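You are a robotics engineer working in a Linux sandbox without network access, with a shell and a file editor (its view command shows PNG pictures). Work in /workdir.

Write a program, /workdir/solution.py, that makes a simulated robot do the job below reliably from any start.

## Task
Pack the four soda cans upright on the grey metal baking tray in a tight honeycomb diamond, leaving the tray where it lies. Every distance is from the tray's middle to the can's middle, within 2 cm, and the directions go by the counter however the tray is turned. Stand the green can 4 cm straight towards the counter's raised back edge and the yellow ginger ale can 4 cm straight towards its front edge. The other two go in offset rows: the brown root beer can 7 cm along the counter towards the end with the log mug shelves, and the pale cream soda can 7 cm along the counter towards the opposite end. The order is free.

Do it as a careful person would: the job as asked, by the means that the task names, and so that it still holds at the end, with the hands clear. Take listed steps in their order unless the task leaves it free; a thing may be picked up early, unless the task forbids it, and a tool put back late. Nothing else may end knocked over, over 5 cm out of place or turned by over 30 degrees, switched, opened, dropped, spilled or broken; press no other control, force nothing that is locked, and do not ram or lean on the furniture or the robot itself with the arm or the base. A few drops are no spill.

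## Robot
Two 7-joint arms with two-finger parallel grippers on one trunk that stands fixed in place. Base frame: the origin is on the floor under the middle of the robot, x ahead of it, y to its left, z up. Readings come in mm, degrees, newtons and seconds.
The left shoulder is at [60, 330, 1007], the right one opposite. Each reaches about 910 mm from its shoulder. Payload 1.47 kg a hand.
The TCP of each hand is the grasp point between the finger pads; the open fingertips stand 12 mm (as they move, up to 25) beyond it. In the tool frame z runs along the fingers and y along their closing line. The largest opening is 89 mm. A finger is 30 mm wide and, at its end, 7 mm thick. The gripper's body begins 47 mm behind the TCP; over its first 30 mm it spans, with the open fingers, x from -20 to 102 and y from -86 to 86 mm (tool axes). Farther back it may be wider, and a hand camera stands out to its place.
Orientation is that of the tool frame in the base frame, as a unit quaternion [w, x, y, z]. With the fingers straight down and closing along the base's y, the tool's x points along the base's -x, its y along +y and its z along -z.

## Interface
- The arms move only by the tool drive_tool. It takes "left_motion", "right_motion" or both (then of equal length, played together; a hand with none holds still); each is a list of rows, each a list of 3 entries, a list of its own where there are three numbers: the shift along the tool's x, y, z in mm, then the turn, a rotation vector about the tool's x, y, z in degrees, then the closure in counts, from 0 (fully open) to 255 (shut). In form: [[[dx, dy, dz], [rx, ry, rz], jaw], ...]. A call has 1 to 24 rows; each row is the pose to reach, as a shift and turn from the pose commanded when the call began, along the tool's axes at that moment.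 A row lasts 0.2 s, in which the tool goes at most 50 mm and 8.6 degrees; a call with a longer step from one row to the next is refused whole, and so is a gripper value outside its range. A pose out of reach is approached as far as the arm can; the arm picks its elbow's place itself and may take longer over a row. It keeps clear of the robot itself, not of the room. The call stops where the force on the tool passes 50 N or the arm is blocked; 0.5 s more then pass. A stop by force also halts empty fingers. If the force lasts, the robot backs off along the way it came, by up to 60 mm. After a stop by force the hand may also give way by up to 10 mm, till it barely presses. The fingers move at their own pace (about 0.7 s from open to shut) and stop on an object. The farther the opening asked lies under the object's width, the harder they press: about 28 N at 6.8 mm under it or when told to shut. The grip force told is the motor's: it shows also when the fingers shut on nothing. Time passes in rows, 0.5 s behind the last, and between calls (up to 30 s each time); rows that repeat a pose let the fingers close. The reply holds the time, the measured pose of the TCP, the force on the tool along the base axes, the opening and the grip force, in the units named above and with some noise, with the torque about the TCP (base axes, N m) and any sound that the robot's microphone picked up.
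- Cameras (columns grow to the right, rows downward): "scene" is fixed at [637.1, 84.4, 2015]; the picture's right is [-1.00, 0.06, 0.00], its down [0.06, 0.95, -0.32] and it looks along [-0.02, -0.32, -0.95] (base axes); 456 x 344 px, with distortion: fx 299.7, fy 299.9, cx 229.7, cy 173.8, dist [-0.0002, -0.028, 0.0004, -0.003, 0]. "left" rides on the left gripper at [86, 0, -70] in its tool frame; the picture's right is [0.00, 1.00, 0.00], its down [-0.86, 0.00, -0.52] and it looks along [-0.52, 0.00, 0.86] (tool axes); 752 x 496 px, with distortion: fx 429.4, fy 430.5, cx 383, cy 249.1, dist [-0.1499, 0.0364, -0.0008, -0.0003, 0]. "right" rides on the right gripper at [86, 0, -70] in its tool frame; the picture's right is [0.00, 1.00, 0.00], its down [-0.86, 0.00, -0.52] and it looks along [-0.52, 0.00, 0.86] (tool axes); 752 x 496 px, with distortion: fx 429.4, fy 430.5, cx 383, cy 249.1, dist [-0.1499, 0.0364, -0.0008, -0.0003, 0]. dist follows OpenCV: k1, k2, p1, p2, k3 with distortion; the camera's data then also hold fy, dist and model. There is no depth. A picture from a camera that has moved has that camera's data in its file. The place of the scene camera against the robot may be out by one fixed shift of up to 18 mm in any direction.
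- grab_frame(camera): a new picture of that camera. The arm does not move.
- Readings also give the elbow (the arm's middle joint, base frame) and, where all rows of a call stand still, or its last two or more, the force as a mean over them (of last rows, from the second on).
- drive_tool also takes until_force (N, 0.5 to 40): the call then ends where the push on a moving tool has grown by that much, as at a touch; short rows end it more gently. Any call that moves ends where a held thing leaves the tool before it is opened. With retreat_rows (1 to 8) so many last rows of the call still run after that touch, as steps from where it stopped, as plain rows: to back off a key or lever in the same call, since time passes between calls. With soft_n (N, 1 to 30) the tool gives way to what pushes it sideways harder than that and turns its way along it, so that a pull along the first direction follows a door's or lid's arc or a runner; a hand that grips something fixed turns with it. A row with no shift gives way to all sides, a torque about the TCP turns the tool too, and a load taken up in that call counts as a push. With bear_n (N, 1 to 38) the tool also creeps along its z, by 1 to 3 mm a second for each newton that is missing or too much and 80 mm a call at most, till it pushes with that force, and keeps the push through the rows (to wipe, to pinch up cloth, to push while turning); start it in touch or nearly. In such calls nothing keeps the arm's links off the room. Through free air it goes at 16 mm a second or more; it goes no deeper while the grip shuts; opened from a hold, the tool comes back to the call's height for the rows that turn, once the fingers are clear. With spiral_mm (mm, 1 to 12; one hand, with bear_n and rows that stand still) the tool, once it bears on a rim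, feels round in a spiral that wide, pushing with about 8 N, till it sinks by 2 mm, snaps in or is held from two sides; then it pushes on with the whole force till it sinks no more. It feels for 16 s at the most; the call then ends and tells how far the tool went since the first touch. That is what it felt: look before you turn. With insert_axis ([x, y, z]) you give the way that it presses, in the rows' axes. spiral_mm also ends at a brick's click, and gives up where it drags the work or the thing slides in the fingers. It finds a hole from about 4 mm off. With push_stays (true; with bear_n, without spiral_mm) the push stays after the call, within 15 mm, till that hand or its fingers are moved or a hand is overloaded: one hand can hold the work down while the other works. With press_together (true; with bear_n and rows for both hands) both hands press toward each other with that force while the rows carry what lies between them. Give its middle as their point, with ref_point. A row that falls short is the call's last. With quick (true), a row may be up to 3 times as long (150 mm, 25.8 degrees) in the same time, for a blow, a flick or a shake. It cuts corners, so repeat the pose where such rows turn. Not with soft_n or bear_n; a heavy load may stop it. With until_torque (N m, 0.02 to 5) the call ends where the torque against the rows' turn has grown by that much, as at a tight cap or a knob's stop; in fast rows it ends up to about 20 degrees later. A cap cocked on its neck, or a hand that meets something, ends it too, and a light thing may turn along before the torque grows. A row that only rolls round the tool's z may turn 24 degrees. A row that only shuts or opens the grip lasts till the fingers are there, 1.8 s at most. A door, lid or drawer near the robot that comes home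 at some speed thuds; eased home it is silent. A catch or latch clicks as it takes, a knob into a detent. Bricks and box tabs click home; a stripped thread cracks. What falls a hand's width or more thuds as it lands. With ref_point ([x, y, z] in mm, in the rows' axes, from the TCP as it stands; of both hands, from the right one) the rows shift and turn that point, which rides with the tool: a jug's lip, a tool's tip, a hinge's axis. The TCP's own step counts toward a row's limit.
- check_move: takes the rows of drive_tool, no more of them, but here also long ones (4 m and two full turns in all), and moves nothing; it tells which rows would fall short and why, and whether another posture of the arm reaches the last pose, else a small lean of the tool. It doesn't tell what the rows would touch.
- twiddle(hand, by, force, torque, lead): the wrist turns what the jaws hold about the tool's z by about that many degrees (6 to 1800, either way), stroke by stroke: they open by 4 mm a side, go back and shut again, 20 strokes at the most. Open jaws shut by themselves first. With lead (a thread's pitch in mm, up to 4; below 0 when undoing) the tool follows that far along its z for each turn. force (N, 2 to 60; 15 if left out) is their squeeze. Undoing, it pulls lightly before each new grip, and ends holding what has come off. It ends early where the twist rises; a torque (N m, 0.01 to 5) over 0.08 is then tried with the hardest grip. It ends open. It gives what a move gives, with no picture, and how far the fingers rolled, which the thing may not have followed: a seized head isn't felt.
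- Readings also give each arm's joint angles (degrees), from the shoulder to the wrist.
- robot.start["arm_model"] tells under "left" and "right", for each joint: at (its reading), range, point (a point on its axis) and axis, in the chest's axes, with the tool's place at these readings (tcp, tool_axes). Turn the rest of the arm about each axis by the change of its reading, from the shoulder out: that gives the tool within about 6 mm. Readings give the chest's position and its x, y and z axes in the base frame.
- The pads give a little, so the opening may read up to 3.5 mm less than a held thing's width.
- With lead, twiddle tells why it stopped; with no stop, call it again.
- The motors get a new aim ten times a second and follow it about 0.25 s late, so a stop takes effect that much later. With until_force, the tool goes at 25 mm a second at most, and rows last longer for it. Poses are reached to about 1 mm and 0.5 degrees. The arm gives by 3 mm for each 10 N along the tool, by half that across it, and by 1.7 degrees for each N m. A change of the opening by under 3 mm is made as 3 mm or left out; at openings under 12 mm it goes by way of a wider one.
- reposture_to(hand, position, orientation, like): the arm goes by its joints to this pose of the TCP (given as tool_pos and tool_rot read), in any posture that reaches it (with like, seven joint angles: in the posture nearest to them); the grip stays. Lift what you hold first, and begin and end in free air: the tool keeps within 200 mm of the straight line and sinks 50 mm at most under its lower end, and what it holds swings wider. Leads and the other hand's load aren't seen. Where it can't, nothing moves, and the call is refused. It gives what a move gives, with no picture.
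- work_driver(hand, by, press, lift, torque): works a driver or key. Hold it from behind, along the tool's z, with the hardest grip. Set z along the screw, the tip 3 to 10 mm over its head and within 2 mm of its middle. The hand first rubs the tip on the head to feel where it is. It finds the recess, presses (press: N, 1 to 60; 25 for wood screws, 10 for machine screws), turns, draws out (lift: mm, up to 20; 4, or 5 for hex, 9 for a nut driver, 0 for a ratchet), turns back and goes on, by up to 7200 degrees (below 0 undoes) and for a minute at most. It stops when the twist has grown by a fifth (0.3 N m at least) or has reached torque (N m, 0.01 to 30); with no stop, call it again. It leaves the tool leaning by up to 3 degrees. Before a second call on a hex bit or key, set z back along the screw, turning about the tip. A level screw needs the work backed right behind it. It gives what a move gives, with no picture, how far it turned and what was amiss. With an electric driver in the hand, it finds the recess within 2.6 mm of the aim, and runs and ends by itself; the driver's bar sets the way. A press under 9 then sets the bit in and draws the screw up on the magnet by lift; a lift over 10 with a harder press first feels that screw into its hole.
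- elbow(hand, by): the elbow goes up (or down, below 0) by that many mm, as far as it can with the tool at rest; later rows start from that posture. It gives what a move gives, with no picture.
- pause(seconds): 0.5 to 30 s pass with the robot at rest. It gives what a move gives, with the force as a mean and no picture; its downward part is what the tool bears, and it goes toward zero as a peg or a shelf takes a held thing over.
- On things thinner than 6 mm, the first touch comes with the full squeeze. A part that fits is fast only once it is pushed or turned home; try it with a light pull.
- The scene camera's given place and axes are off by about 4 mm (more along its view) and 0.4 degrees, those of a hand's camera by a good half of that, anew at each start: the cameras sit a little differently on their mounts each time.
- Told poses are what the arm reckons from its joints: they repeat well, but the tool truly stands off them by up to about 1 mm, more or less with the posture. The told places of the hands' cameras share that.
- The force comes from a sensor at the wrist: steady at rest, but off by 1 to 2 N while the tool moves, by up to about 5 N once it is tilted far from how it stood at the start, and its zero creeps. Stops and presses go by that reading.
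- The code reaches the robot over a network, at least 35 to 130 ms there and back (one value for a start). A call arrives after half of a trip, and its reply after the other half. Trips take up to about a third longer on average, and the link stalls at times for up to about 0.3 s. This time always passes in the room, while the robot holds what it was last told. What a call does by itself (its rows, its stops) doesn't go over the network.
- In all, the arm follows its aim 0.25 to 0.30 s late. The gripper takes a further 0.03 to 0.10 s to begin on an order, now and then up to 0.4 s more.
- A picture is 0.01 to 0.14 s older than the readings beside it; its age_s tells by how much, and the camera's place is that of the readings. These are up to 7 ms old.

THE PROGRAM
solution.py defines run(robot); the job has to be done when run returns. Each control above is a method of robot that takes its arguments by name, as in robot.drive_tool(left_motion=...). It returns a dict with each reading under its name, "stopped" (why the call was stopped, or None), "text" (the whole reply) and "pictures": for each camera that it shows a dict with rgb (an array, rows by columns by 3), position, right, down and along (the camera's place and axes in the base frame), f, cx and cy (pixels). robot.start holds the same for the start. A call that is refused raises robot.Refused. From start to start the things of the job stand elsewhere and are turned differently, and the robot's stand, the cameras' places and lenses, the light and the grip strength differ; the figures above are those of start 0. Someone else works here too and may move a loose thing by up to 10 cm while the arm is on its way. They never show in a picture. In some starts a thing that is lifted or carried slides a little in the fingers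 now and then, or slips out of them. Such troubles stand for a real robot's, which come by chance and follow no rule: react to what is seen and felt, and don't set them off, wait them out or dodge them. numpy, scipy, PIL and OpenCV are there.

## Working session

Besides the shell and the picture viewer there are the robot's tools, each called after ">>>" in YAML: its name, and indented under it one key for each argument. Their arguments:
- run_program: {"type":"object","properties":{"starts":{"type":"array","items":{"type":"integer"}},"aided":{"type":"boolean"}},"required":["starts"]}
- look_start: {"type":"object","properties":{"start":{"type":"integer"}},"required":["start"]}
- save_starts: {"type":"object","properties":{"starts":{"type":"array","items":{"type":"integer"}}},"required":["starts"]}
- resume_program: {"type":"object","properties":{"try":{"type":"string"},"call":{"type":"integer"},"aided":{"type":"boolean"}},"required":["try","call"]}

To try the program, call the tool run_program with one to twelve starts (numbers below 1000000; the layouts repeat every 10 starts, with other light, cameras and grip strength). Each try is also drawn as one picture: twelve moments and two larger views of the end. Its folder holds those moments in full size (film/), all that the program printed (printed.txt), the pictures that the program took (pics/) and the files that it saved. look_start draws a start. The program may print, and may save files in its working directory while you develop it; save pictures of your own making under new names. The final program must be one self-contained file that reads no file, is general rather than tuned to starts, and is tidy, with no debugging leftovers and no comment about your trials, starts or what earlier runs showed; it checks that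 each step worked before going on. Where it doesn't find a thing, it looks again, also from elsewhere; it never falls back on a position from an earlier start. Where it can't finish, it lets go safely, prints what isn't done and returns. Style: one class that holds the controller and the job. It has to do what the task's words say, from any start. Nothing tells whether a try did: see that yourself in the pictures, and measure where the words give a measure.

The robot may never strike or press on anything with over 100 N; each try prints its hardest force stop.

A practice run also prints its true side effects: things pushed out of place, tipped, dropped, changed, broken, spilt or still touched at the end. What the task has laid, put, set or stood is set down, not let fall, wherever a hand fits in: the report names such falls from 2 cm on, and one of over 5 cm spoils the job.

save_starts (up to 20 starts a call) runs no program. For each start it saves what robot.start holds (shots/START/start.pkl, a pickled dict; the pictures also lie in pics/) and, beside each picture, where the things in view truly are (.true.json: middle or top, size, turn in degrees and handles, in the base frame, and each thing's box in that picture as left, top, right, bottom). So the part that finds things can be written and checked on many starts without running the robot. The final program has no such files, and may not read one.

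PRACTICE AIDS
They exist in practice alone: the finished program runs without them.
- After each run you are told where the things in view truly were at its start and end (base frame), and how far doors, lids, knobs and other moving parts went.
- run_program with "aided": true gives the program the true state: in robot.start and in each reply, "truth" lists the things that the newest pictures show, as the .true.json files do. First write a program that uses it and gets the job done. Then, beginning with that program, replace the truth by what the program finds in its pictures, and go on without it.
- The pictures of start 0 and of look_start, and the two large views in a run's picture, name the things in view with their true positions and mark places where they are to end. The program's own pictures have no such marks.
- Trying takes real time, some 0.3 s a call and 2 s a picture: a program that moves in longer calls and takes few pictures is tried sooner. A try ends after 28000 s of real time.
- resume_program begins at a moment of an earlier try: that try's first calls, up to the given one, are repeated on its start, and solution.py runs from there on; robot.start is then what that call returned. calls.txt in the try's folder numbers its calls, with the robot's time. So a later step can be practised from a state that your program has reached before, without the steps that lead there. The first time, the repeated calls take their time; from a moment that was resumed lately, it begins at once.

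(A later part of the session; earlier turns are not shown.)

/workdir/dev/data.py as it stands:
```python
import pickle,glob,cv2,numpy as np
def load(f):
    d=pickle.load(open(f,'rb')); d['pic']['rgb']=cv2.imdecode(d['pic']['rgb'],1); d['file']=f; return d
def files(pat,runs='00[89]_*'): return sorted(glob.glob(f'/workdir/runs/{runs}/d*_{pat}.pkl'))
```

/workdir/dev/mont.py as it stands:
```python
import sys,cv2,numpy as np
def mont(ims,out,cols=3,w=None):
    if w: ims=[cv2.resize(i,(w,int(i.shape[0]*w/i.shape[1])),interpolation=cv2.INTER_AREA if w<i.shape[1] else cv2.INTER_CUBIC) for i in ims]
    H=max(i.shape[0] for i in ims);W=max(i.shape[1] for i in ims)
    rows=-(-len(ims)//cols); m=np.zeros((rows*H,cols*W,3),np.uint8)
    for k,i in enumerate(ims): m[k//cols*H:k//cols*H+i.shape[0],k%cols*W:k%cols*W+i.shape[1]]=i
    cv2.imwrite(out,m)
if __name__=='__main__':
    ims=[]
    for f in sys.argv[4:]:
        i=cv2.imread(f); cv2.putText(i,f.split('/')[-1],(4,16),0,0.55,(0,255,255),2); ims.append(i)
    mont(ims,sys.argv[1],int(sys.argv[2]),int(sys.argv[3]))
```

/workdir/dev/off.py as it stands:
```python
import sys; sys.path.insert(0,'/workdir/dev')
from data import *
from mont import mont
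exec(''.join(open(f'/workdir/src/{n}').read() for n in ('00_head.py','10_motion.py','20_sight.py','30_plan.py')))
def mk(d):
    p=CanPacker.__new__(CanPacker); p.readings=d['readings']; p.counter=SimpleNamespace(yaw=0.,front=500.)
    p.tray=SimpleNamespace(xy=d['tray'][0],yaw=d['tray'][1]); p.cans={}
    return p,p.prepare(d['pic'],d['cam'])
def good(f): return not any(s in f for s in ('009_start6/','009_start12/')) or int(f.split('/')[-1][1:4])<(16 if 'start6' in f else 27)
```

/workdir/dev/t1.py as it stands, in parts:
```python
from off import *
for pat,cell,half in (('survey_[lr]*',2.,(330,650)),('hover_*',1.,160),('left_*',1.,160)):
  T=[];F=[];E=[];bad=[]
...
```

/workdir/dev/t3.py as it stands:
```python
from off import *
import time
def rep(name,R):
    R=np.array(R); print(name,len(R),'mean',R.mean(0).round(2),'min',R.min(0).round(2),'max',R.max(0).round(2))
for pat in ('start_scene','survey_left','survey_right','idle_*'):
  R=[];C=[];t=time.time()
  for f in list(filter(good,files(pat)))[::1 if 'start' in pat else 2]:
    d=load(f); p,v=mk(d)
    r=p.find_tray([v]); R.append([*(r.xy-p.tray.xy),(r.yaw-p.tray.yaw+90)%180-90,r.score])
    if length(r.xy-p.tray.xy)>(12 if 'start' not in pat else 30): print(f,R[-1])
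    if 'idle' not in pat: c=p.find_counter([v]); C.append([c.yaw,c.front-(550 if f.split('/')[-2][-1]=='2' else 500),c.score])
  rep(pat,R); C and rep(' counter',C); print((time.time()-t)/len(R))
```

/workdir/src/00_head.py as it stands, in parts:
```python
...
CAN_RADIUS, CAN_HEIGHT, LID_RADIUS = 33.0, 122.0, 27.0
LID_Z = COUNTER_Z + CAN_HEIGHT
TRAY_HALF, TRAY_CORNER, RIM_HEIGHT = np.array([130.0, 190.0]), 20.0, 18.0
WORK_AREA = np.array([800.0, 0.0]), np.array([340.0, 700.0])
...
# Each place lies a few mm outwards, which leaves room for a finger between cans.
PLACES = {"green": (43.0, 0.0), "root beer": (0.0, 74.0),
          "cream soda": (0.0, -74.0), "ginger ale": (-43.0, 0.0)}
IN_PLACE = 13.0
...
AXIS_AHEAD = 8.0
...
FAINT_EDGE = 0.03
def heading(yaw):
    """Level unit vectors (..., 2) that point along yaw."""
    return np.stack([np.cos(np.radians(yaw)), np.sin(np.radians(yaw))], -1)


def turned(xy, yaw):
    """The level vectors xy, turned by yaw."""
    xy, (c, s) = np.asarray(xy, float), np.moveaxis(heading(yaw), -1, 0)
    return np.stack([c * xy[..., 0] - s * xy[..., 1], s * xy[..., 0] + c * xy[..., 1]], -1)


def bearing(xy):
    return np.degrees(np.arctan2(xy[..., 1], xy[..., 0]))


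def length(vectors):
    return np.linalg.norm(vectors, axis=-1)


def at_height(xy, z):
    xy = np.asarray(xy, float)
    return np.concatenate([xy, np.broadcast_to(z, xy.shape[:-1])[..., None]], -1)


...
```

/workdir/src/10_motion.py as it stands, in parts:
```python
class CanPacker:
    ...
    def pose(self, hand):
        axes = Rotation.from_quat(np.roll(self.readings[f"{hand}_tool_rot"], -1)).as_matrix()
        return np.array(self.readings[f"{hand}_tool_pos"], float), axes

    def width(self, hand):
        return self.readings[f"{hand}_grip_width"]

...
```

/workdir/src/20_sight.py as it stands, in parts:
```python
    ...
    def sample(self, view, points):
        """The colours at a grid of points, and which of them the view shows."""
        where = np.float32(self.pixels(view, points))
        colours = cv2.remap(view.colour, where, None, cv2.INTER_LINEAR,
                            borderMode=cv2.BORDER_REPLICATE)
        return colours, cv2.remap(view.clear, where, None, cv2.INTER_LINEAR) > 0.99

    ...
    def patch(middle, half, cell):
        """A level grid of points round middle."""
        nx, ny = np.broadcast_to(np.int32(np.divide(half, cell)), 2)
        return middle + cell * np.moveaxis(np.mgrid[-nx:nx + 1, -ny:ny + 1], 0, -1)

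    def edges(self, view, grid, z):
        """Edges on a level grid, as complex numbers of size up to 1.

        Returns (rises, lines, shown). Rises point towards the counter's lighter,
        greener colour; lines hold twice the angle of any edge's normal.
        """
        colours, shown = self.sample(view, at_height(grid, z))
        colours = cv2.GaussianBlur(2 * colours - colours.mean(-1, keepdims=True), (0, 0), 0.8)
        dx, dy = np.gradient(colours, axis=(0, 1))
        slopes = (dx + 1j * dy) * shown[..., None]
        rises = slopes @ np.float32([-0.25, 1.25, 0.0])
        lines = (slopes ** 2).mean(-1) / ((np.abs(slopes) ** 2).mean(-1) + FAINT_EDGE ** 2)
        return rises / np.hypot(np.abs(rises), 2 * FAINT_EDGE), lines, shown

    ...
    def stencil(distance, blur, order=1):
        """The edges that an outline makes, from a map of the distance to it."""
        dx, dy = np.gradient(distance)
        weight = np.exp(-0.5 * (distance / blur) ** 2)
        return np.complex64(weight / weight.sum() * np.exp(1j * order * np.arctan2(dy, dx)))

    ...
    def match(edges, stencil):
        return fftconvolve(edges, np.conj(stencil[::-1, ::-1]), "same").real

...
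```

View /tmp/a.png

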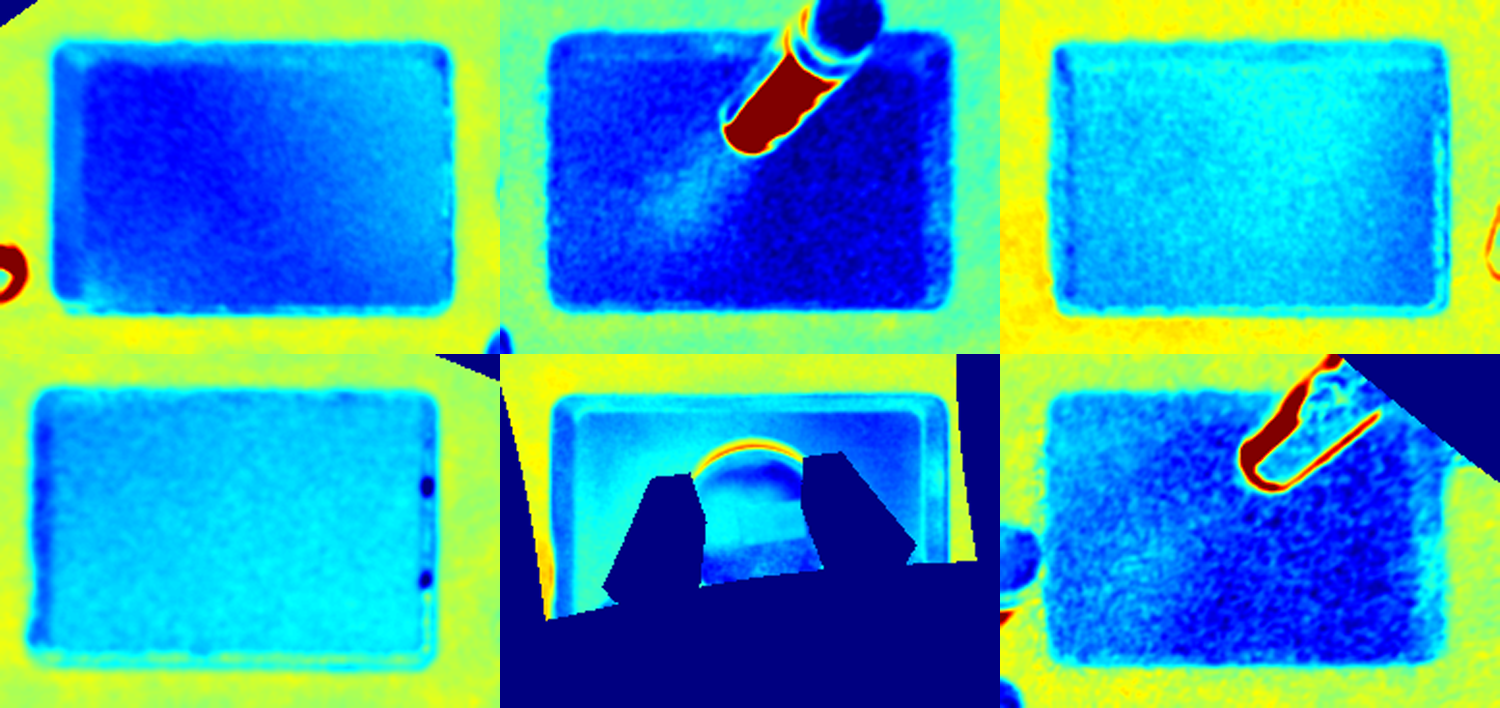

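```bash
cd /workdir && python - <<'E'
s=open('src/20_sight.py').read()
s=s.replace("np.float32([-0.25, 1.25, 0.0])","np.float32([-0.5, 1.0, -0.5])").replace("np.abs(rises), 2 * FAINT_EDGE)","np.abs(rises), FAINT_EDGE)")
s=s.replace("""Rises point towards the counter's lighter,
        greener colour; lines hold twice the angle of any edge's normal.""","""Rises point to the greener side, which is the
        counter's; lines hold twice the angle of any edge's normal.""")
open('src/20_sight.py','w').write(s)
E
cd dev; cat > t4.py <<'E'
from off import *
from scipy.optimize import minimize
R=[]
for f in list(filter(good,files('survey_[lr]*')))[::3]+list(filter(good,files('left_*')))[::2]:
    d=load(f); p,v=mk(d)
    g=p.patch(p.tray.xy,(170,240),1.5)
    r,_,sh=p.edges(v,g,928.)
    g=g-p.tray.xy
    px=r.real[:,abs(g[0,:,1])<150].mean(1); py=r.imag[abs(g[:,0,0])<100].mean(0)
    X=g[:,0,0];Y=g[0,:,1]
    def pk(p,X,c):
        m=abs(X-c)<16; w=np.maximum(p*np.sign(c),0)*m; 
        if w.max()<.25: return np.nan
        w=np.maximum(w-w.max()/2,0); return (w*X).sum()/w.sum()
    R.append([pk(px,X,-133),pk(px,X,133),pk(py,Y,-193),pk(py,Y,193),'survey' in f,d['cam']=='left'])
R=np.array(R)
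for a in (0,1):
  for b in (0,1):
    Q=R[(R[:,4]==a)&(R[:,5]==b),:4]; print('survey' if a else 'close','left' if b else 'right',len(Q),np.nanmean(Q,0).round(1),np.nanstd(Q,0).round(1))
E
python t4.py
```

```text
close right 18 [-133.3  133.6 -194.9  192.6] [1.  1.3 2.7 2.3]
close left 6 [-133.9  131.7 -191.9  195.5] [0.  1.5 1.7 3. ]
survey right 20 [-133.5  132.7 -194.2  193.7] [2.5 3.  3.  3.7]
survey left 20 [-134.5  132.4 -190.2  196. ] [3.1 4.8 4.5 2. ]
```

```bash
cd /workdir && sed -i 's/np.array(\[130.0, 190.0\]), 20.0, 18.0/np.array([133.0, 193.5]), 20.0, 18.0/' src/00_head.py && cd dev && python t3.py | sed 's/np.float..//g'
```

```text
start_scene 13 mean [-2.77 -2.62  0.    0.5 ] min [-11.   -22.    -1.     0.44] max [ 2.   13.    1.    0.56]
 counter 13 mean [ 0.15 -0.35  0.68] min [-1.   -6.73  0.43] max [1.   4.57 0.77]
0.4564071618593656
survey_left 30 mean [-1.07  2.5   0.1   0.52] min [-7.   -4.    0.    0.44] max [4.   8.   1.   0.62]
 counter 30 mean [0.17 3.38 0.66] min [ 0.   -2.    0.55] max [1.   8.97 0.73]
0.4601624886194865
survey_right 30 mean [-1.2  -1.    0.    0.56] min [-5.   -7.    0.    0.47] max [3.   5.   0.   0.64]
 counter 30 mean [0.07 3.12 0.63] min [ 0.   -2.    0.44] max [ 1.   11.08  0.75]
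0.41332135995229086
idle_* 24 mean [-1.46  0.71  0.04  0.46] min [-7.   -4.    0.    0.31] max [4.   6.   1.   0.58]
0.2599778473377228
```

```bash
cd /workdir/dev; cat > t5.py <<'E'
from off import *
import pickle
def feats(p,v):
    g=p.patch(*WORK_AREA,2.)
    rises,lines,shown=p.edges(v,g,LID_Z+2)
    around=p.patch(np.zeros(2),LID_RADIUS+8,2.)
    ring=p.stencil(length(around)-LID_RADIUS+.7,1.2,2)
    s=p.match(lines,ring); sh=p.match(np.float32(shown),abs(ring))
    colours,_=p.sample(v,at_height(g,LID_Z+2)); green=colours@np.float32([-.5,1,-.5])
    cg=np.median(green[shown])
    pk=np.argwhere((s==ndimage.maximum_filter(s,9))&(s>.22))
    out=[]
    def at(img,xy): return ndimage.map_coordinates(img,np.moveaxis((xy-g[0,0])/2,-1,0),order=1)
    for i,j in pk:
        xy=g[i,j]; to=v.eye[:2]-xy; D=length(to); b=bearing(to)
        half=np.degrees(np.arccos(min(CAN_RADIUS/D,1)))
        def sup(ang,z,r):
            ang,z=np.broadcast_arrays(ang,z)
            best=[]
            for dr in (-3,-1.5,0,1.5,3):
                P=xy+(r+dr)*heading(ang); Q=v.eye[:2]+(P-v.eye[:2])*((v.eye[2]-LID_Z-2)/(v.eye[2]-z))[...,None]
                best.append((at(lines,Q)*np.exp(-2j*np.radians(ang))).real.mean())
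            return max(best)
        zs=np.linspace(925,1012,10)
        s1,s2=sup(b+half,zs,33),sup(b-half,zs,33)
        ft=sup(b+np.linspace(-.7,.7,9)*half,920.,32)
        disc=around[length(around)<22]+xy
        gr=at(green,disc)-cg
        out.append([*xy,s[i,j],sh[i,j],s1,s2,ft,gr.mean(),gr.std(),D/(v.eye[2]-LID_Z)])
    return np.array(out).reshape(-1,10)
if __name__=='__main__':
  A={}
  for f in filter(good,files('survey_[lr]*')+files('idle_*')+files('hover_*')+files('left_*')):
    d=load(f); p,v=mk(d)
    F=feats(p,v)
    C=np.array(list(d['cans'].values()))
    A[f]=np.column_stack([F,length(F[:,None,:2]-C).min(1)])
  pickle.dump(A,open('/tmp/A.pkl','wb'))
E
time python t5.py; cat > t6.py <<'E'
import pickle,numpy as np,cv2
from mont import mont
A=pickle.load(open('/tmp/A.pkl','rb'))
F=np.vstack([a for f,a in A.items() if 'survey' in f]); F=F[F[:,3]>.8]
T=F[:,-1]<9; N=F[:,-1]>14
print(T.sum(),N.sum())
def plot(x,y,xr,yr,name):
    im=np.full((500,500,3),255,np.uint8)
    for m,c in ((N,(0,0,255)),(T,(0,160,0))):
        for a,b in zip(x[m],y[m]): cv2.circle(im,(int((a-xr[0])/(xr[1]-xr[0])*500),500-int((b-yr[0])/(yr[1]-yr[0])*500)),2,c,-1)
    cv2.putText(im,f'{name} {xr} {yr}',(4,16),0,.55,(0,0,0),1); cv2.rectangle(im,(0,0),(499,499),(0,0,0)); return im
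mont([plot(F[:,2],(F[:,4]+F[:,5])/2,(.2,.8),(-.5,1),'ring/sides'),plot(F[:,2],F[:,6],(.2,.8),(-.5,1),'ring/foot'),plot(F[:,2],F[:,7],(.2,.8),(-.25,.1),'ring/green'),
plot(F[:,2],F[:,8],(.2,.8),(0,.15),'ring/gstd'),plot(F[:,2],F[:,9],(.2,.8),(0,3),'ring/slant'),plot(F[:,7],F[:,4:7].mean(1),(-.25,.1),(-.5,1),'green/sil')],'/tmp/a.png',3)
E
python t6.py
```

```text
367 2781
real	0m40.459s
user	0m37.113s
sys	0m5.391s
```

View /tmp/a.png

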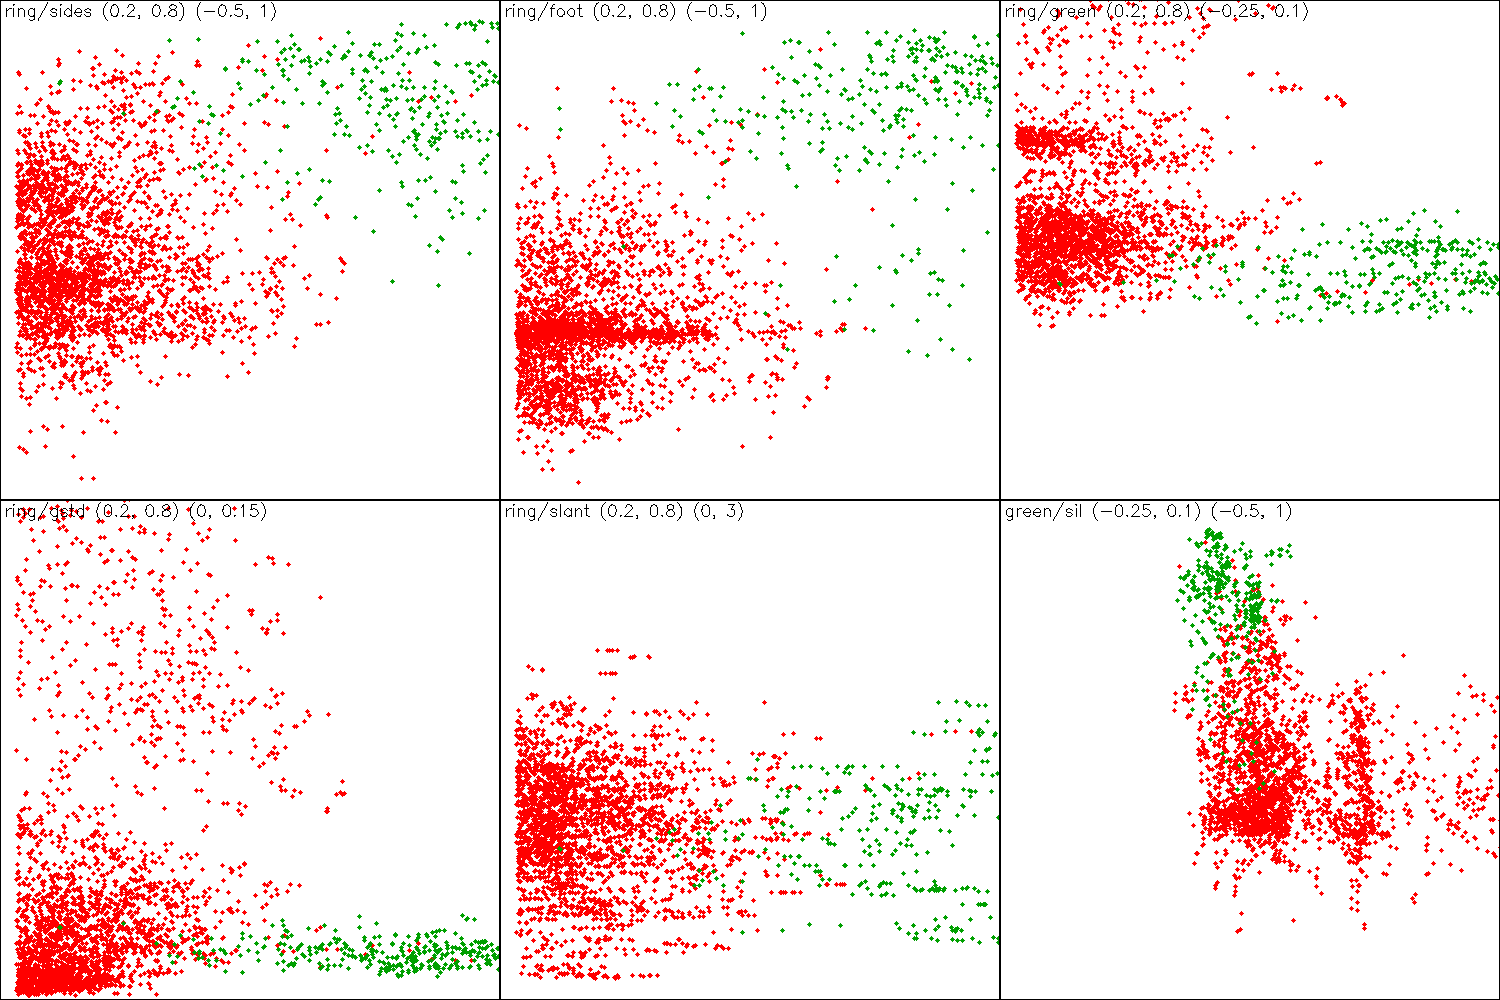

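```bash
cd /workdir/dev; cat > t7.py <<'E'
from off import *
import pickle
A=pickle.load(open('/tmp/A.pkl','rb'))
rows=[];T=[]
for f,a in A.items():
    if 'survey' not in f and 'idle' not in f: continue
    a=a[a[:,3]>.8]
    sc=a[:,2]*.5+(a[:,4]+a[:,5])*.15+a[:,6]*.2-3*np.maximum(a[:,7]+.05,0)-3*np.maximum(a[:,8]-.025,0)
    kept=[]
    for k in np.argsort(-sc):
        if all(length(a[k,:2]-a[j,:2])>55 for j in kept):
            kept.append(k)
            (rows if a[k,-1]>12 else T).append((sc[k],f,a[k]))
rows.sort(key=lambda r:-r[0]); T.sort(key=lambda r:r[0])
print(len(T),np.percentile([t[0] for t in T],[0,1,5,10,50]).round(2))
ims=[]
for sc,f,a in rows[:16]+T[:8]:
    print(round(sc,2),f[-32:],a.round(2).tolist())
    d=load(f); p,v=mk(d)
    g=p.patch(a[:2],110,1.); c,sh=p.sample(v,at_height(g,LID_Z+2))
    im=np.uint8(np.clip((np.exp(c)-20)*1.3,0,255)); im[abs(length(g-a[:2])-27)<.4]=(0,255,255)
    for xy in d['cans'].values(): im[length(g-xy)<2]=(255,0,0)
    ims.append(im[::-1,::-1,::-1])
mont(ims,'/tmp/a.png',8)
E
python t7.py
```

```text
474 [0.19 0.41 0.48 0.52 0.7 ]
0.78 /009_start2/d033_survey_left.pkl [796.0, -90.0, 0.75, 1.0, 0.85, 0.8, 0.77, -0.13, 0.01, 1.33, 12.21]
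0.75 009_start4/d014_survey_right.pkl [586.0, 310.0, 0.77, 1.0, 0.61, 0.83, 0.75, -0.1, 0.01, 1.62, 15.23]
0.73 009_start4/d044_survey_right.pkl [728.0, 34.0, 0.58, 1.0, 0.91, 0.87, 0.85, -0.11, 0.01, 1.13, 15.0]
0.73 009_start4/d024_survey_right.pkl [586.0, 310.0, 0.75, 1.0, 0.58, 0.82, 0.72, -0.1, 0.01, 1.62, 15.23]
0.72 009_start4/d004_survey_right.pkl [584.0, 310.0, 0.72, 1.0, 0.61, 0.81, 0.76, -0.1, 0.01, 1.6, 14.56]
0.72 /009_start2/d013_survey_left.pkl [842.0, -14.0, 0.75, 1.0, 0.87, 0.62, 0.61, -0.11, 0.01, 1.29, 12.65]
0.71 s/009_start5/d020_idle_right.pkl [796.0, 140.0, 0.73, 1.0, 0.74, 0.6, 0.71, -0.1, 0.02, 1.43, 52.5]
0.7 009_start4/d034_survey_right.pkl [772.0, 110.0, 0.69, 1.0, 0.8, 0.78, 0.59, -0.1, 0.02, 1.34, 16.4]
0.69 009_start4/d024_survey_right.pkl [772.0, 112.0, 0.7, 1.0, 0.75, 0.65, 0.63, -0.09, 0.02, 1.36, 18.03]
0.67 /008_start0/d043_survey_left.pkl [786.0, -142.0, 0.53, 1.0, 0.88, 0.77, 0.76, -0.12, 0.02, 1.43, 14.87]
0.63 s/009_start4/d020_idle_right.pkl [802.0, 146.0, 0.64, 1.0, 0.65, 0.54, 0.68, -0.1, 0.02, 1.47, 62.48]
0.62 ns/009_start5/d010_idle_left.pkl [838.0, 10.0, 0.49, 1.0, 0.51, 0.91, 0.81, -0.07, 0.01, 1.24, 37.12]
0.62 009_start4/d014_survey_right.pkl [814.0, 32.0, 0.62, 1.0, 0.52, 0.85, 0.51, -0.11, 0.02, 1.28, 12.73]
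0.62 009_start4/d024_survey_right.pkl [816.0, 32.0, 0.61, 1.0, 0.63, 0.85, 0.46, -0.1, 0.02, 1.28, 14.21]
0.6 s/009_start4/d020_idle_right.pkl [816.0, 32.0, 0.6, 1.0, 0.62, 0.82, 0.43, -0.1, 0.02, 1.28, 14.21]
0.6 ns/009_start6/d010_idle_left.pkl [820.0, -132.0, 0.48, 1.0, 0.42, 0.88, 0.81, -0.11, 0.02, 1.46, 52.63]
0.19 /009_start11/d030_idle_right.pkl [866.0, 54.0, 0.34, 1.0, 0.08, -0.04, 0.05, -0.07, 0.0, 1.39, 10.3]
0.19 s/009_start1/d030_idle_right.pkl [868.0, 52.0, 0.36, 1.0, -0.01, -0.02, 0.09, -0.06, 0.0, 1.39, 6.71]
0.24 ns/008_start0/d040_idle_left.pkl [766.0, -130.0, 0.28, 1.0, 0.18, 0.55, 0.05, -0.07, 0.03, 1.38, 10.0]
0.37 s/009_start5/d040_idle_right.pkl [770.0, 108.0, 0.68, 1.0, 0.12, 0.14, -0.04, -0.09, 0.02, 1.34, 10.0]
0.4 008_start0/d044_survey_right.pkl [866.0, -134.0, 0.67, 1.0, 0.18, 0.14, 0.09, -0.08, 0.01, 1.13, 5.66]
0.42 s/009_start2/d040_idle_right.pkl [788.0, 68.0, 0.65, 1.0, 0.28, 0.03, 0.24, -0.09, 0.02, 1.3, 4.47]
0.42 /009_start5/d043_survey_left.pkl [810.0, 30.0, 0.65, 1.0, 0.72, -0.11, 0.01, -0.08, 0.01, 1.16, 5.66]
0.42 s/009_start2/d040_idle_right.pkl [832.0, -10.0, 0.73, 1.0, 0.01, 0.4, -0.01, -0.09, 0.02, 1.24, 2.0]
```

View /tmp/a.png

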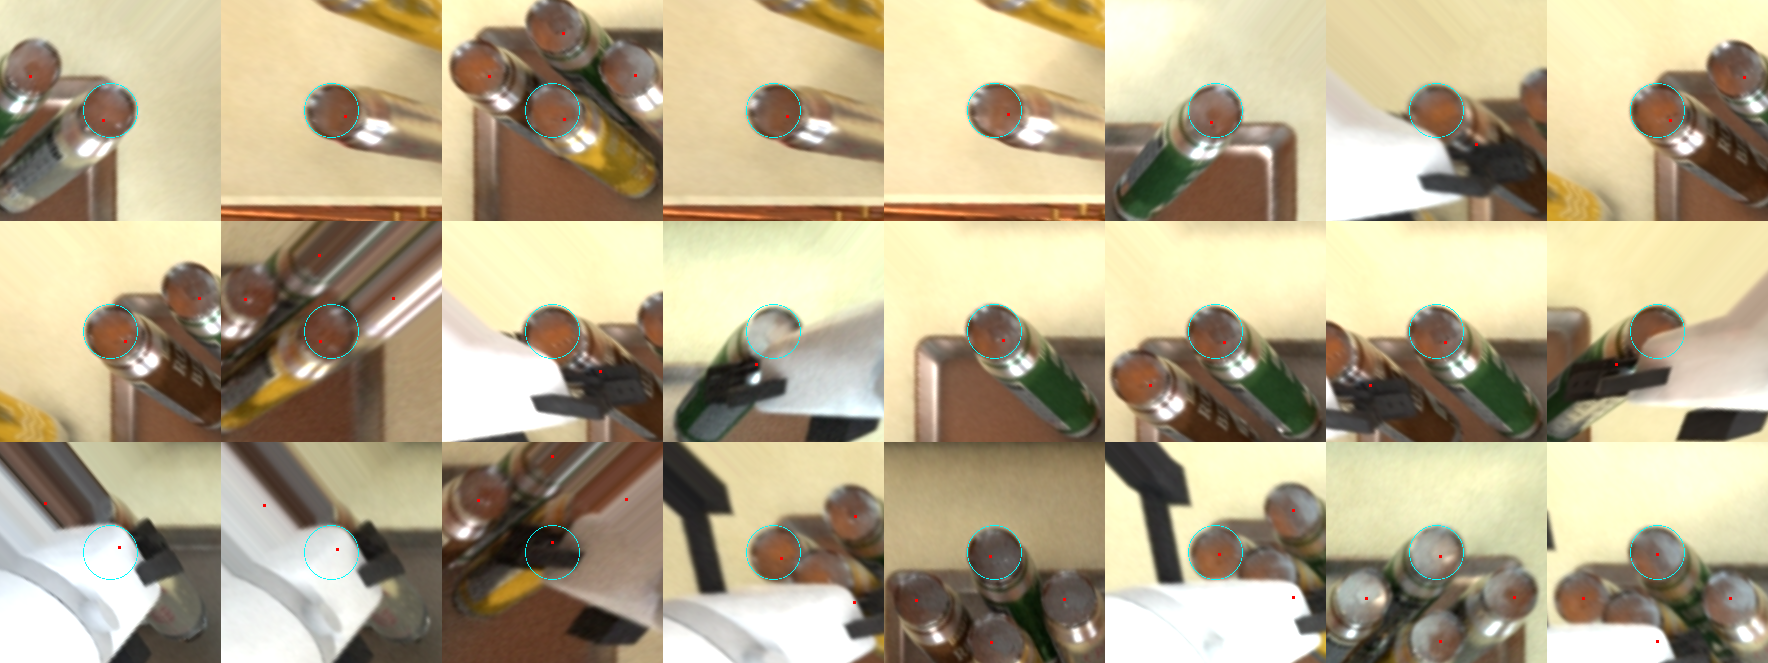

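```bash
cd /workdir/dev; cat > t7.py <<'E'
from off import *
import pickle
A=pickle.load(open('/tmp/A.pkl','rb'))
for tag in ('survey','idle','hover','_left_'):
  rows=[];T=[]
  for f,a in A.items():
    if tag not in f: continue
    a=a[a[:,3]>.8]
    sc=a[:,2]*.6+(a[:,4]+a[:,5])*.125+a[:,6]*.15-3*np.maximum(a[:,8]-.025,0)
    kept=[]
    for k in np.argsort(-sc):
        if all(length(a[k,:2]-a[j,:2])>55 for j in kept):
            kept.append(k)
            if a[k,-1]>(70 if tag=='idle' else 22): rows.append((sc[k],f,a[k]))
            elif a[k,-1]<22: T.append((sc[k],f,a[k]))
  rows.sort(key=lambda r:-r[0]); T.sort(key=lambda r:r[0])
  print(tag,len(T),np.percentile([t[0] for t in T],[0,1,5,10,50]).round(2))
  for sc,f,a in rows[:4]+T[:3]: print(round(sc,2),f[-32:],a.round(2).tolist())
E
python t7.py
cat > t8.py <<'E'
from off import *
ims=[];S={}
for f in files('survey_[lr]*'):
    if int(f.split('/')[-1][1:4])>5: continue
    d=load(f); p,v=mk(d); row=[]
    c,sh=p.sample(v,at_height(p.patch(*WORK_AREA,10),910.)); base=np.median(c[sh],0)
    for n,xy in d['cans'].items():
        b=bearing(v.eye[:2]-xy)
        P=at_height(np.broadcast_to(xy+33*heading(b+np.linspace(-55,55,40)),(50,40,2)),np.linspace(1005,930,50)[:,None])
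        c,sh=p.sample(v,P); c=c-base
        row.append(np.uint8(np.clip(np.exp(c+np.log([185,180,140]))-20,0,255)*sh[...,None])[...,::-1])
        if sh.mean()>.8: S.setdefault(n,[]).append(c[sh])
    ims.append(np.hstack(row))
mont(ims,'/tmp/a.png',4,400)
im=np.full((600,1200,3),255,np.uint8)
col={'green':(0,160,0),'root beer':(0,40,140),'cream soda':(200,150,200),'ginger ale':(0,200,230)}
for n,L in S.items():
    for c in L:
        for q in c[::25]:
            cv2.circle(im,(int(300+(q[0]-q[1])*400),int(300-(q[1]-q[2])*250)),1,col[n],-1); cv2.circle(im,(int(900+(q[0]-q[1])*400),int(100-(q[1])*250)),1,col[n],-1)
    print(n,np.median(np.vstack(L),0).round(2))
cv2.imwrite('/tmp/b.png',im)
E
python t8.py
```

```text
survey 403 [0.38 0.44 0.5  0.53 0.69]
0.41 009_start5/d014_survey_right.pkl [716.0, 264.0, 0.39, 1.0, 0.62, 0.66, 0.33, -0.06, 0.04, 1.59, 33.54]
0.4 /009_start7/d033_survey_left.pkl [708.0, -206.0, 0.34, 1.0, 0.76, 0.77, -0.0, -0.08, 0.03, 1.47, 48.3]
0.4 009_start5/d024_survey_right.pkl [716.0, 264.0, 0.36, 1.0, 0.62, 0.67, 0.35, -0.06, 0.04, 1.59, 33.54]
0.38 009_start5/d004_survey_right.pkl [716.0, 264.0, 0.33, 1.0, 0.63, 0.63, 0.31, -0.06, 0.03, 1.6, 33.54]
0.38 009_start5/d034_survey_right.pkl [728.0, 276.0, 0.23, 0.83, 0.68, 0.8, 0.62, -0.08, 0.04, 1.64, 18.25]
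0.4 /009_start9/d043_survey_left.pkl [720.0, -200.0, 0.31, 1.0, 0.85, 0.64, 0.38, -0.08, 0.03, 1.47, 19.7]
0.41 008_start0/d004_survey_right.pkl [584.0, -406.0, 0.33, 0.88, 0.65, 0.48, 0.51, -0.08, 0.03, 0.37, 15.52]
idle 103 [0.22 0.22 0.34 0.44 0.65]
0.39 ns/009_start9/d020_idle_left.pkl [710.0, -74.0, 0.55, 1.0, 0.09, 0.26, 0.11, -0.06, 0.02, 1.19, 91.26]
0.38 ns/009_start9/d030_idle_left.pkl [706.0, -192.0, 0.47, 1.0, 0.0, 0.8, -0.0, -0.04, 0.03, 1.43, 70.6]
0.38 s/009_start10/d040_idle_left.pkl [520.0, -514.0, 0.37, 1.0, 0.82, 0.59, -0.16, -0.01, 0.01, 2.07, 429.98]
0.38 s/009_start10/d020_idle_left.pkl [802.0, 98.0, 0.36, 1.0, 0.35, 0.28, 0.55, -0.06, 0.01, 1.05, 98.18]
0.22 /009_start11/d030_idle_right.pkl [866.0, 54.0, 0.34, 1.0, 0.08, -0.04, 0.05, -0.07, 0.0, 1.39, 10.3]
0.22 s/009_start1/d030_idle_right.pkl [868.0, 52.0, 0.36, 1.0, -0.01, -0.02, 0.09, -0.06, 0.0, 1.39, 6.71]
0.25 ns/008_start0/d040_idle_left.pkl [766.0, -130.0, 0.28, 1.0, 0.18, 0.55, 0.05, -0.07, 0.03, 1.38, 10.0]
hover 61 [0.53 0.55 0.63 0.66 0.76]
0.42 /009_start11/d035_hover_left.pkl [846.0, 224.0, 0.31, 0.83, 0.88, 0.81, 0.33, -0.06, 0.03, 1.33, 40.46]
0.4 s/009_start1/d035_hover_left.pkl [808.0, 258.0, 0.38, 1.0, 0.7, 0.42, 0.19, -0.07, 0.02, 1.01, 91.22]
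0.37 /009_start11/d025_hover_left.pkl [824.0, 224.0, 0.32, 0.84, 0.65, 0.74, 0.31, -0.06, 0.04, 1.93, 57.14]
0.37 s/009_start8/d035_hover_left.pkl [786.0, 156.0, 0.34, 0.84, 0.55, 0.68, 0.29, -0.07, 0.04, 1.1, 32.76]
0.53 /008_start0/d005_hover_right.pkl [720.0, -412.0, 0.62, 1.0, 0.39, 0.39, 0.44, -0.07, 0.03, 0.07, 4.0]
0.56 s/009_start6/d015_hover_left.pkl [788.0, -94.0, 0.62, 1.0, 0.46, 0.46, 0.48, -0.08, 0.02, 0.19, 2.0]
0.62 /009_start3/d015_hover_right.pkl [602.0, -470.0, 0.69, 1.0, 0.46, 0.46, 0.64, -0.08, 0.02, 0.13, 2.24]
_left_ 114 [0.28 0.33 0.47 0.53 0.61]
0.31 ns/009_start1/d031_left_left.pkl [956.0, 158.0, 0.25, 1.0, 0.44, 0.49, 0.28, 0.0, 0.0, 1.13, 56.59]
0.29 ns/009_start1/d021_left_left.pkl [940.0, 72.0, 0.24, 1.0, 0.54, 0.0, 0.58, -0.05, 0.03, 0.98, 53.24]
0.27 ns/009_start4/d021_left_left.pkl [812.0, -36.0, 0.31, 1.0, 0.05, 0.21, 0.37, -0.08, 0.02, 0.99, 59.41]
0.27 /009_start12/d011_left_right.pkl [856.0, 80.0, 0.35, 1.0, 0.1, 0.04, 0.3, -0.08, 0.01, 0.64, 94.64]
0.28 s/008_start0/d021_left_right.pkl [850.0, -128.0, 0.54, 1.0, 0.2, 0.63, -0.02, -0.08, 0.07, 0.62, 12.17]
0.32 ns/009_start1/d031_left_left.pkl [862.0, 180.0, 0.39, 0.99, 0.38, 0.33, 0.0, -0.1, 0.02, 0.92, 16.4]
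0.36 s/009_start11/d031_left_left.pkl [864.0, 180.0, 0.44, 1.0, 0.37, 0.35, 0.0, -0.1, 0.02, 0.93, 15.26]
green [-0.52 -0.4  -0.48]
root beer [-0.36 -0.43 -0.46]
cream soda [-0.05 -0.09 -0.11]
ginger ale [-0.11 -0.21 -0.61]
```

View /tmp/a.png

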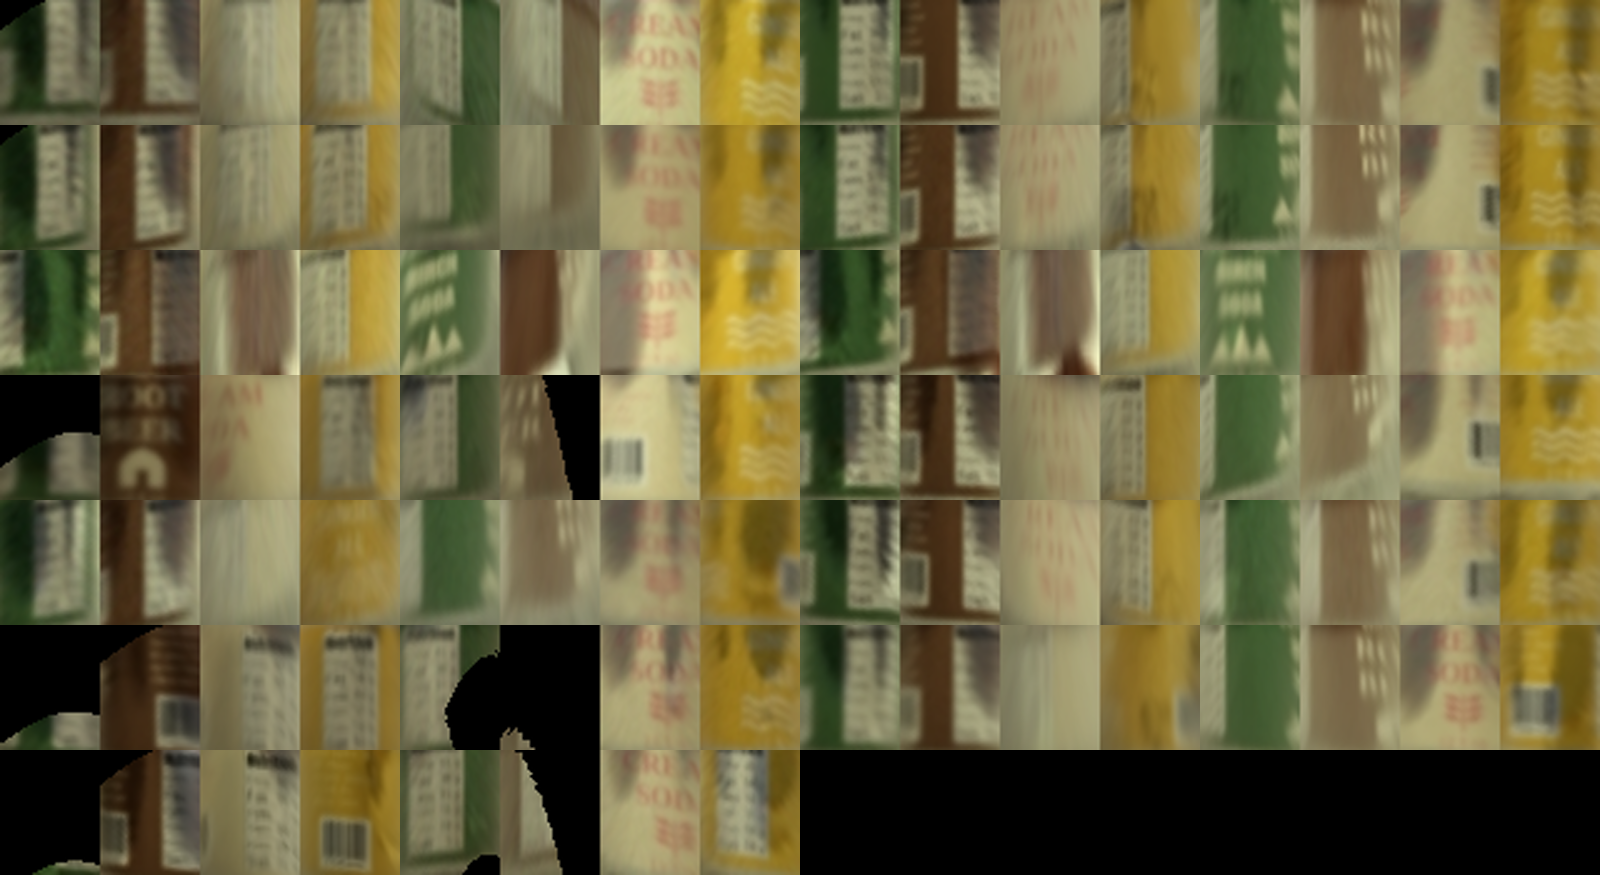

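View /tmp/b.png

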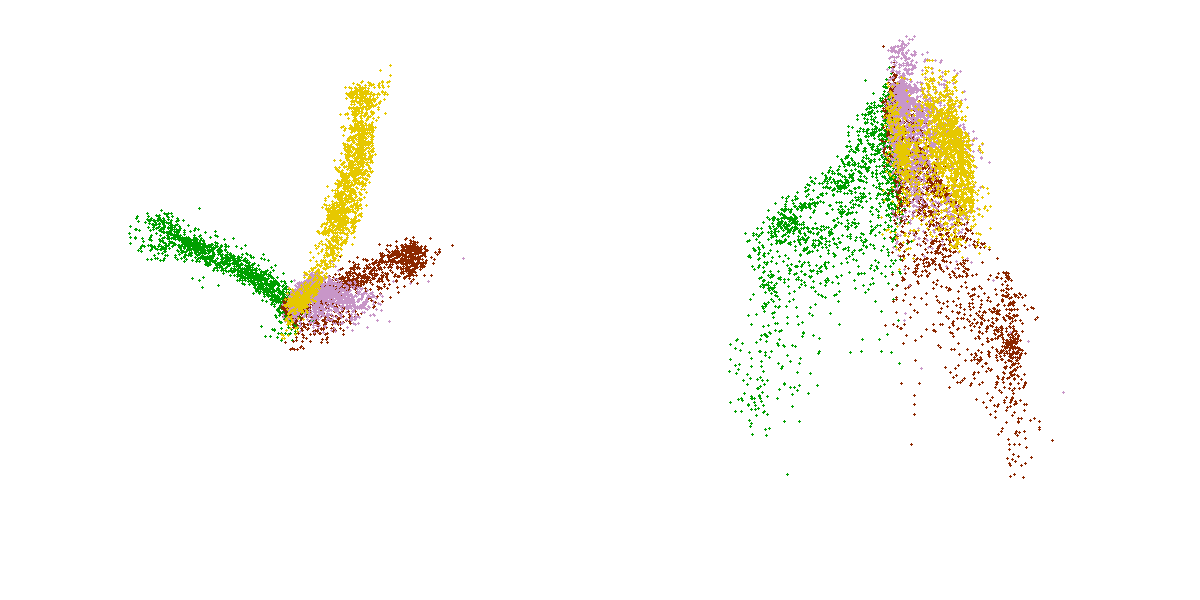

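```bash
cd /workdir/dev; cat > t9.py <<'E'
from off import *
def lid(p,v,h,depth,half):
    tcp,axes=p.pose(h)
    grid=tcp[:2]+turned(p.patch(np.array([AXIS_AHEAD,0]),half,1.),bearing(axes[:,2]))
    return p.edges(v,grid,tcp[2]+depth)[1]
ims=[];E=[]
for f in filter(good,files('around_*')):
    d=load(f); p,v=mk(d); h=d['cam']; tcp,axes=p.pose(h)
    n=min(d['cans'],key=lambda n:length(d['cans'][n]-tcp[:2]))
    depth=d['z'][n][0]+61-tcp[2]
    T=lid(p,v,h,depth,30)*(length(p.patch(np.zeros(2),30,1.))<29); T/=(abs(T)**2).sum()
    k=int(f.split('/')[-1][1:4])
    for j in (1,2,3):
        for g in glob.glob(f.rsplit('/',1)[0]+f'/d{k+j:03d}_held_*'):
            e=load(g); q,w=mk(e); t2,a2=q.pose(h)
            drops=np.arange(-4,62,2.)
            S=np.array([q.match(lid(q,w,h,depth-s,50),T) for s in drops])
            b=np.unravel_index(S.argmax(),S.shape)
            true=depth-(e['z'][n][0]+61-t2[2])
            off=turned(e['cans'][n]-t2[:2],-bearing(a2[:,2]))-(8,0)
            E.append([drops[b[0]]-true,S.max()])
            if abs(true)>2.5 or abs(drops[b[0]])>2 or S.max()<.6:
                print(g[-32:],'true',round(true),off.round(),e['z'][n][1],'est',drops[b[0]],b[1]-50,b[2]-50,S.max().round(2),q.width(h))
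                ims.append(e['pic']['rgb'][...,::-1])
print(len(E),np.percentile(E,[0,5,50,95,100],axis=0).round(2))
mont(ims[:12],'/tmp/a.png',4,400)
E
python t9.py
```

```text
s/008_start0/d019_held_right.pkl true 1 [-2.  1.] 0 est 0.0 0 0 0.56 66.1
s/008_start0/d029_held_right.pkl true 1 [1. 1.] 0 est 2.0 -1 1 0.56 65.5
ns/009_start1/d008_held_left.pkl true 1 [-0. -0.] 0 est 0.0 0 1 0.36 66.1
ns/009_start1/d009_held_left.pkl true 0 [ 1. -0.] 1 est 0.0 0 1 0.46 66.1
ns/009_start1/d019_held_left.pkl true 0 [0. 0.] 0 est 2.0 0 0 0.46 65.7
ns/009_start1/d028_held_left.pkl true -1 [-1.  0.] 1 est 0.0 0 0 0.51 65.7
ns/009_start1/d029_held_left.pkl true -1 [-0.  0.] 0 est 0.0 -1 1 0.35 65.7
ns/009_start1/d039_held_left.pkl true 1 [0. 0.] 0 est 4.0 -1 1 0.56 66.1
/009_start10/d009_held_right.pkl true 4 [0. 0.] 1 est 4.0 0 -1 0.6 65.9
/009_start10/d018_held_right.pkl true 0 [ 0. -0.] 0 est 0.0 0 0 0.49 65.9
/009_start10/d019_held_right.pkl true 0 [ 0. -0.] 0 est 0.0 0 -1 0.48 65.9
/009_start10/d029_held_right.pkl true 0 [0. 0.] 0 est 0.0 0 0 0.58 65.6
/009_start10/d039_held_right.pkl true 0 [0. 0.] 0 est 0.0 0 1 0.55 65.6
s/009_start11/d008_held_left.pkl true 1 [ 1. -0.] 0 est 0.0 0 0 0.34 65.7
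s/009_start11/d009_held_left.pkl true 1 [1. 0.] 0 est 0.0 -1 0 0.36 65.7
s/009_start11/d018_held_left.pkl true 0 [0. 1.] 0 est 0.0 0 1 0.57 65.7
s/009_start11/d019_held_left.pkl true 0 [1. 0.] 0 est 2.0 0 0 0.48 65.7
s/009_start11/d028_held_left.pkl true 0 [0. 0.] 1 est 0.0 0 0 0.54 65.7
s/009_start11/d029_held_left.pkl true 0 [ 0. -0.] 0 est 0.0 0 0 0.32 65.7
s/009_start11/d038_held_left.pkl true 4 [-1.  0.] 0 est 4.0 0 -1 0.64 65.9
s/009_start11/d039_held_left.pkl true 4 [-1. -0.] 0 est 6.0 -1 0 0.61 65.9
/009_start12/d008_held_right.pkl true 0 [ 1. -0.] 1 est 0.0 0 0 0.59 65.2
/009_start12/d009_held_right.pkl true 0 [-0.  0.] 1 est 0.0 0 1 0.59 65.2
s/009_start12/d019_held_left.pkl true 2 [-1.  0.] 0 est 4.0 0 0 0.52 65.2
/009_start12/d027_held_right.pkl true 24 [ 1. -1.] 2 est 24.0 1 1 0.63 65.6
/009_start12/d028_held_right.pkl true 23 [10.  2.] 14 est 54.0 12 3 0.36 65.2
/009_start12/d029_held_right.pkl true 23 [9. 1.] 12 est 42.0 10 2 0.38 65.2
s/009_start2/d009_held_right.pkl true 0 [1. 0.] 0 est 0.0 0 1 0.59 65.1
ns/009_start2/d019_held_left.pkl true 1 [-0. -1.] 0 est 2.0 0 -1 0.55 65.5
s/009_start2/d029_held_right.pkl true 1 [-0.  0.] 0 est 2.0 -1 0 0.58 65.5
s/009_start3/d019_held_right.pkl true 0 [-0.  0.] 0 est 2.0 0 0 0.51 66.1
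s/009_start3/d029_held_right.pkl true 0 [-0. -0.] 0 est 2.0 -1 0 0.54 66.1
s/009_start4/d009_held_right.pkl true 1 [-1.  0.] 0 est 2.0 0 1 0.54 66.0
ns/009_start4/d019_held_left.pkl true 1 [-1.  0.] 0 est 2.0 0 1 0.48 65.6
s/009_start4/d029_held_right.pkl true 0 [1. 1.] 1 est -2.0 0 -1 0.52 66.0
ns/009_start5/d018_held_left.pkl true 0 [-0. -0.] 1 est 2.0 -1 -1 0.57 65.5
ns/009_start5/d019_held_left.pkl true 1 [ 0. -1.] 0 est 2.0 0 -1 0.51 65.5
s/009_start5/d029_held_right.pkl true 0 [ 0. -0.] 1 est -2.0 0 1 0.58 65.5
ns/009_start5/d039_held_left.pkl true 0 [0. 1.] 0 est 0.0 0 0 0.59 66.0
s/009_start7/d009_held_right.pkl true 0 [-0.  0.] 1 est 2.0 -1 0 0.56 65.2
s/009_start7/d018_held_right.pkl true 0 [-1.  1.] 1 est 0.0 0 1 0.58 66.0
s/009_start7/d019_held_right.pkl true 3 [-2.  0.] 0 est 2.0 0 1 0.5 65.6
s/009_start7/d029_held_right.pkl true 1 [0. 0.] 0 est 0.0 0 -1 0.57 66.0
s/009_start7/d039_held_right.pkl true 0 [0. 1.] 0 est -2.0 0 1 0.53 65.6
s/009_start8/d009_held_right.pkl true 1 [-0. -0.] 0 est 4.0 0 0 0.58 66.0
ns/009_start8/d019_held_left.pkl true 0 [1. 0.] 0 est 2.0 0 0 0.52 65.5
s/009_start8/d029_held_right.pkl true 0 [ 1. -0.] 0 est 0.0 0 0 0.57 65.5
s/009_start9/d009_held_right.pkl true -1 [-1.  1.] 1 est -2.0 0 0 0.57 65.3
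s/009_start9/d019_held_right.pkl true 1 [-0. -0.] 1 est 2.0 0 0 0.56 65.9
s/009_start9/d029_held_right.pkl true 0 [ 1. -0.] 0 est 2.0 -1 0 0.56 65.6
s/009_start9/d038_held_right.pkl true 20 [9. 3.] 3 est 16.0 7 1 0.61 65.6
s/009_start9/d039_held_right.pkl true 19 [9. 2.] 3 est 20.0 6 1 0.55 65.6
144 [[-3.5   0.32]
 [-1.    0.46]
 [ 0.15  0.64]
 [ 2.18  0.78]
 [30.9   0.83]]
```

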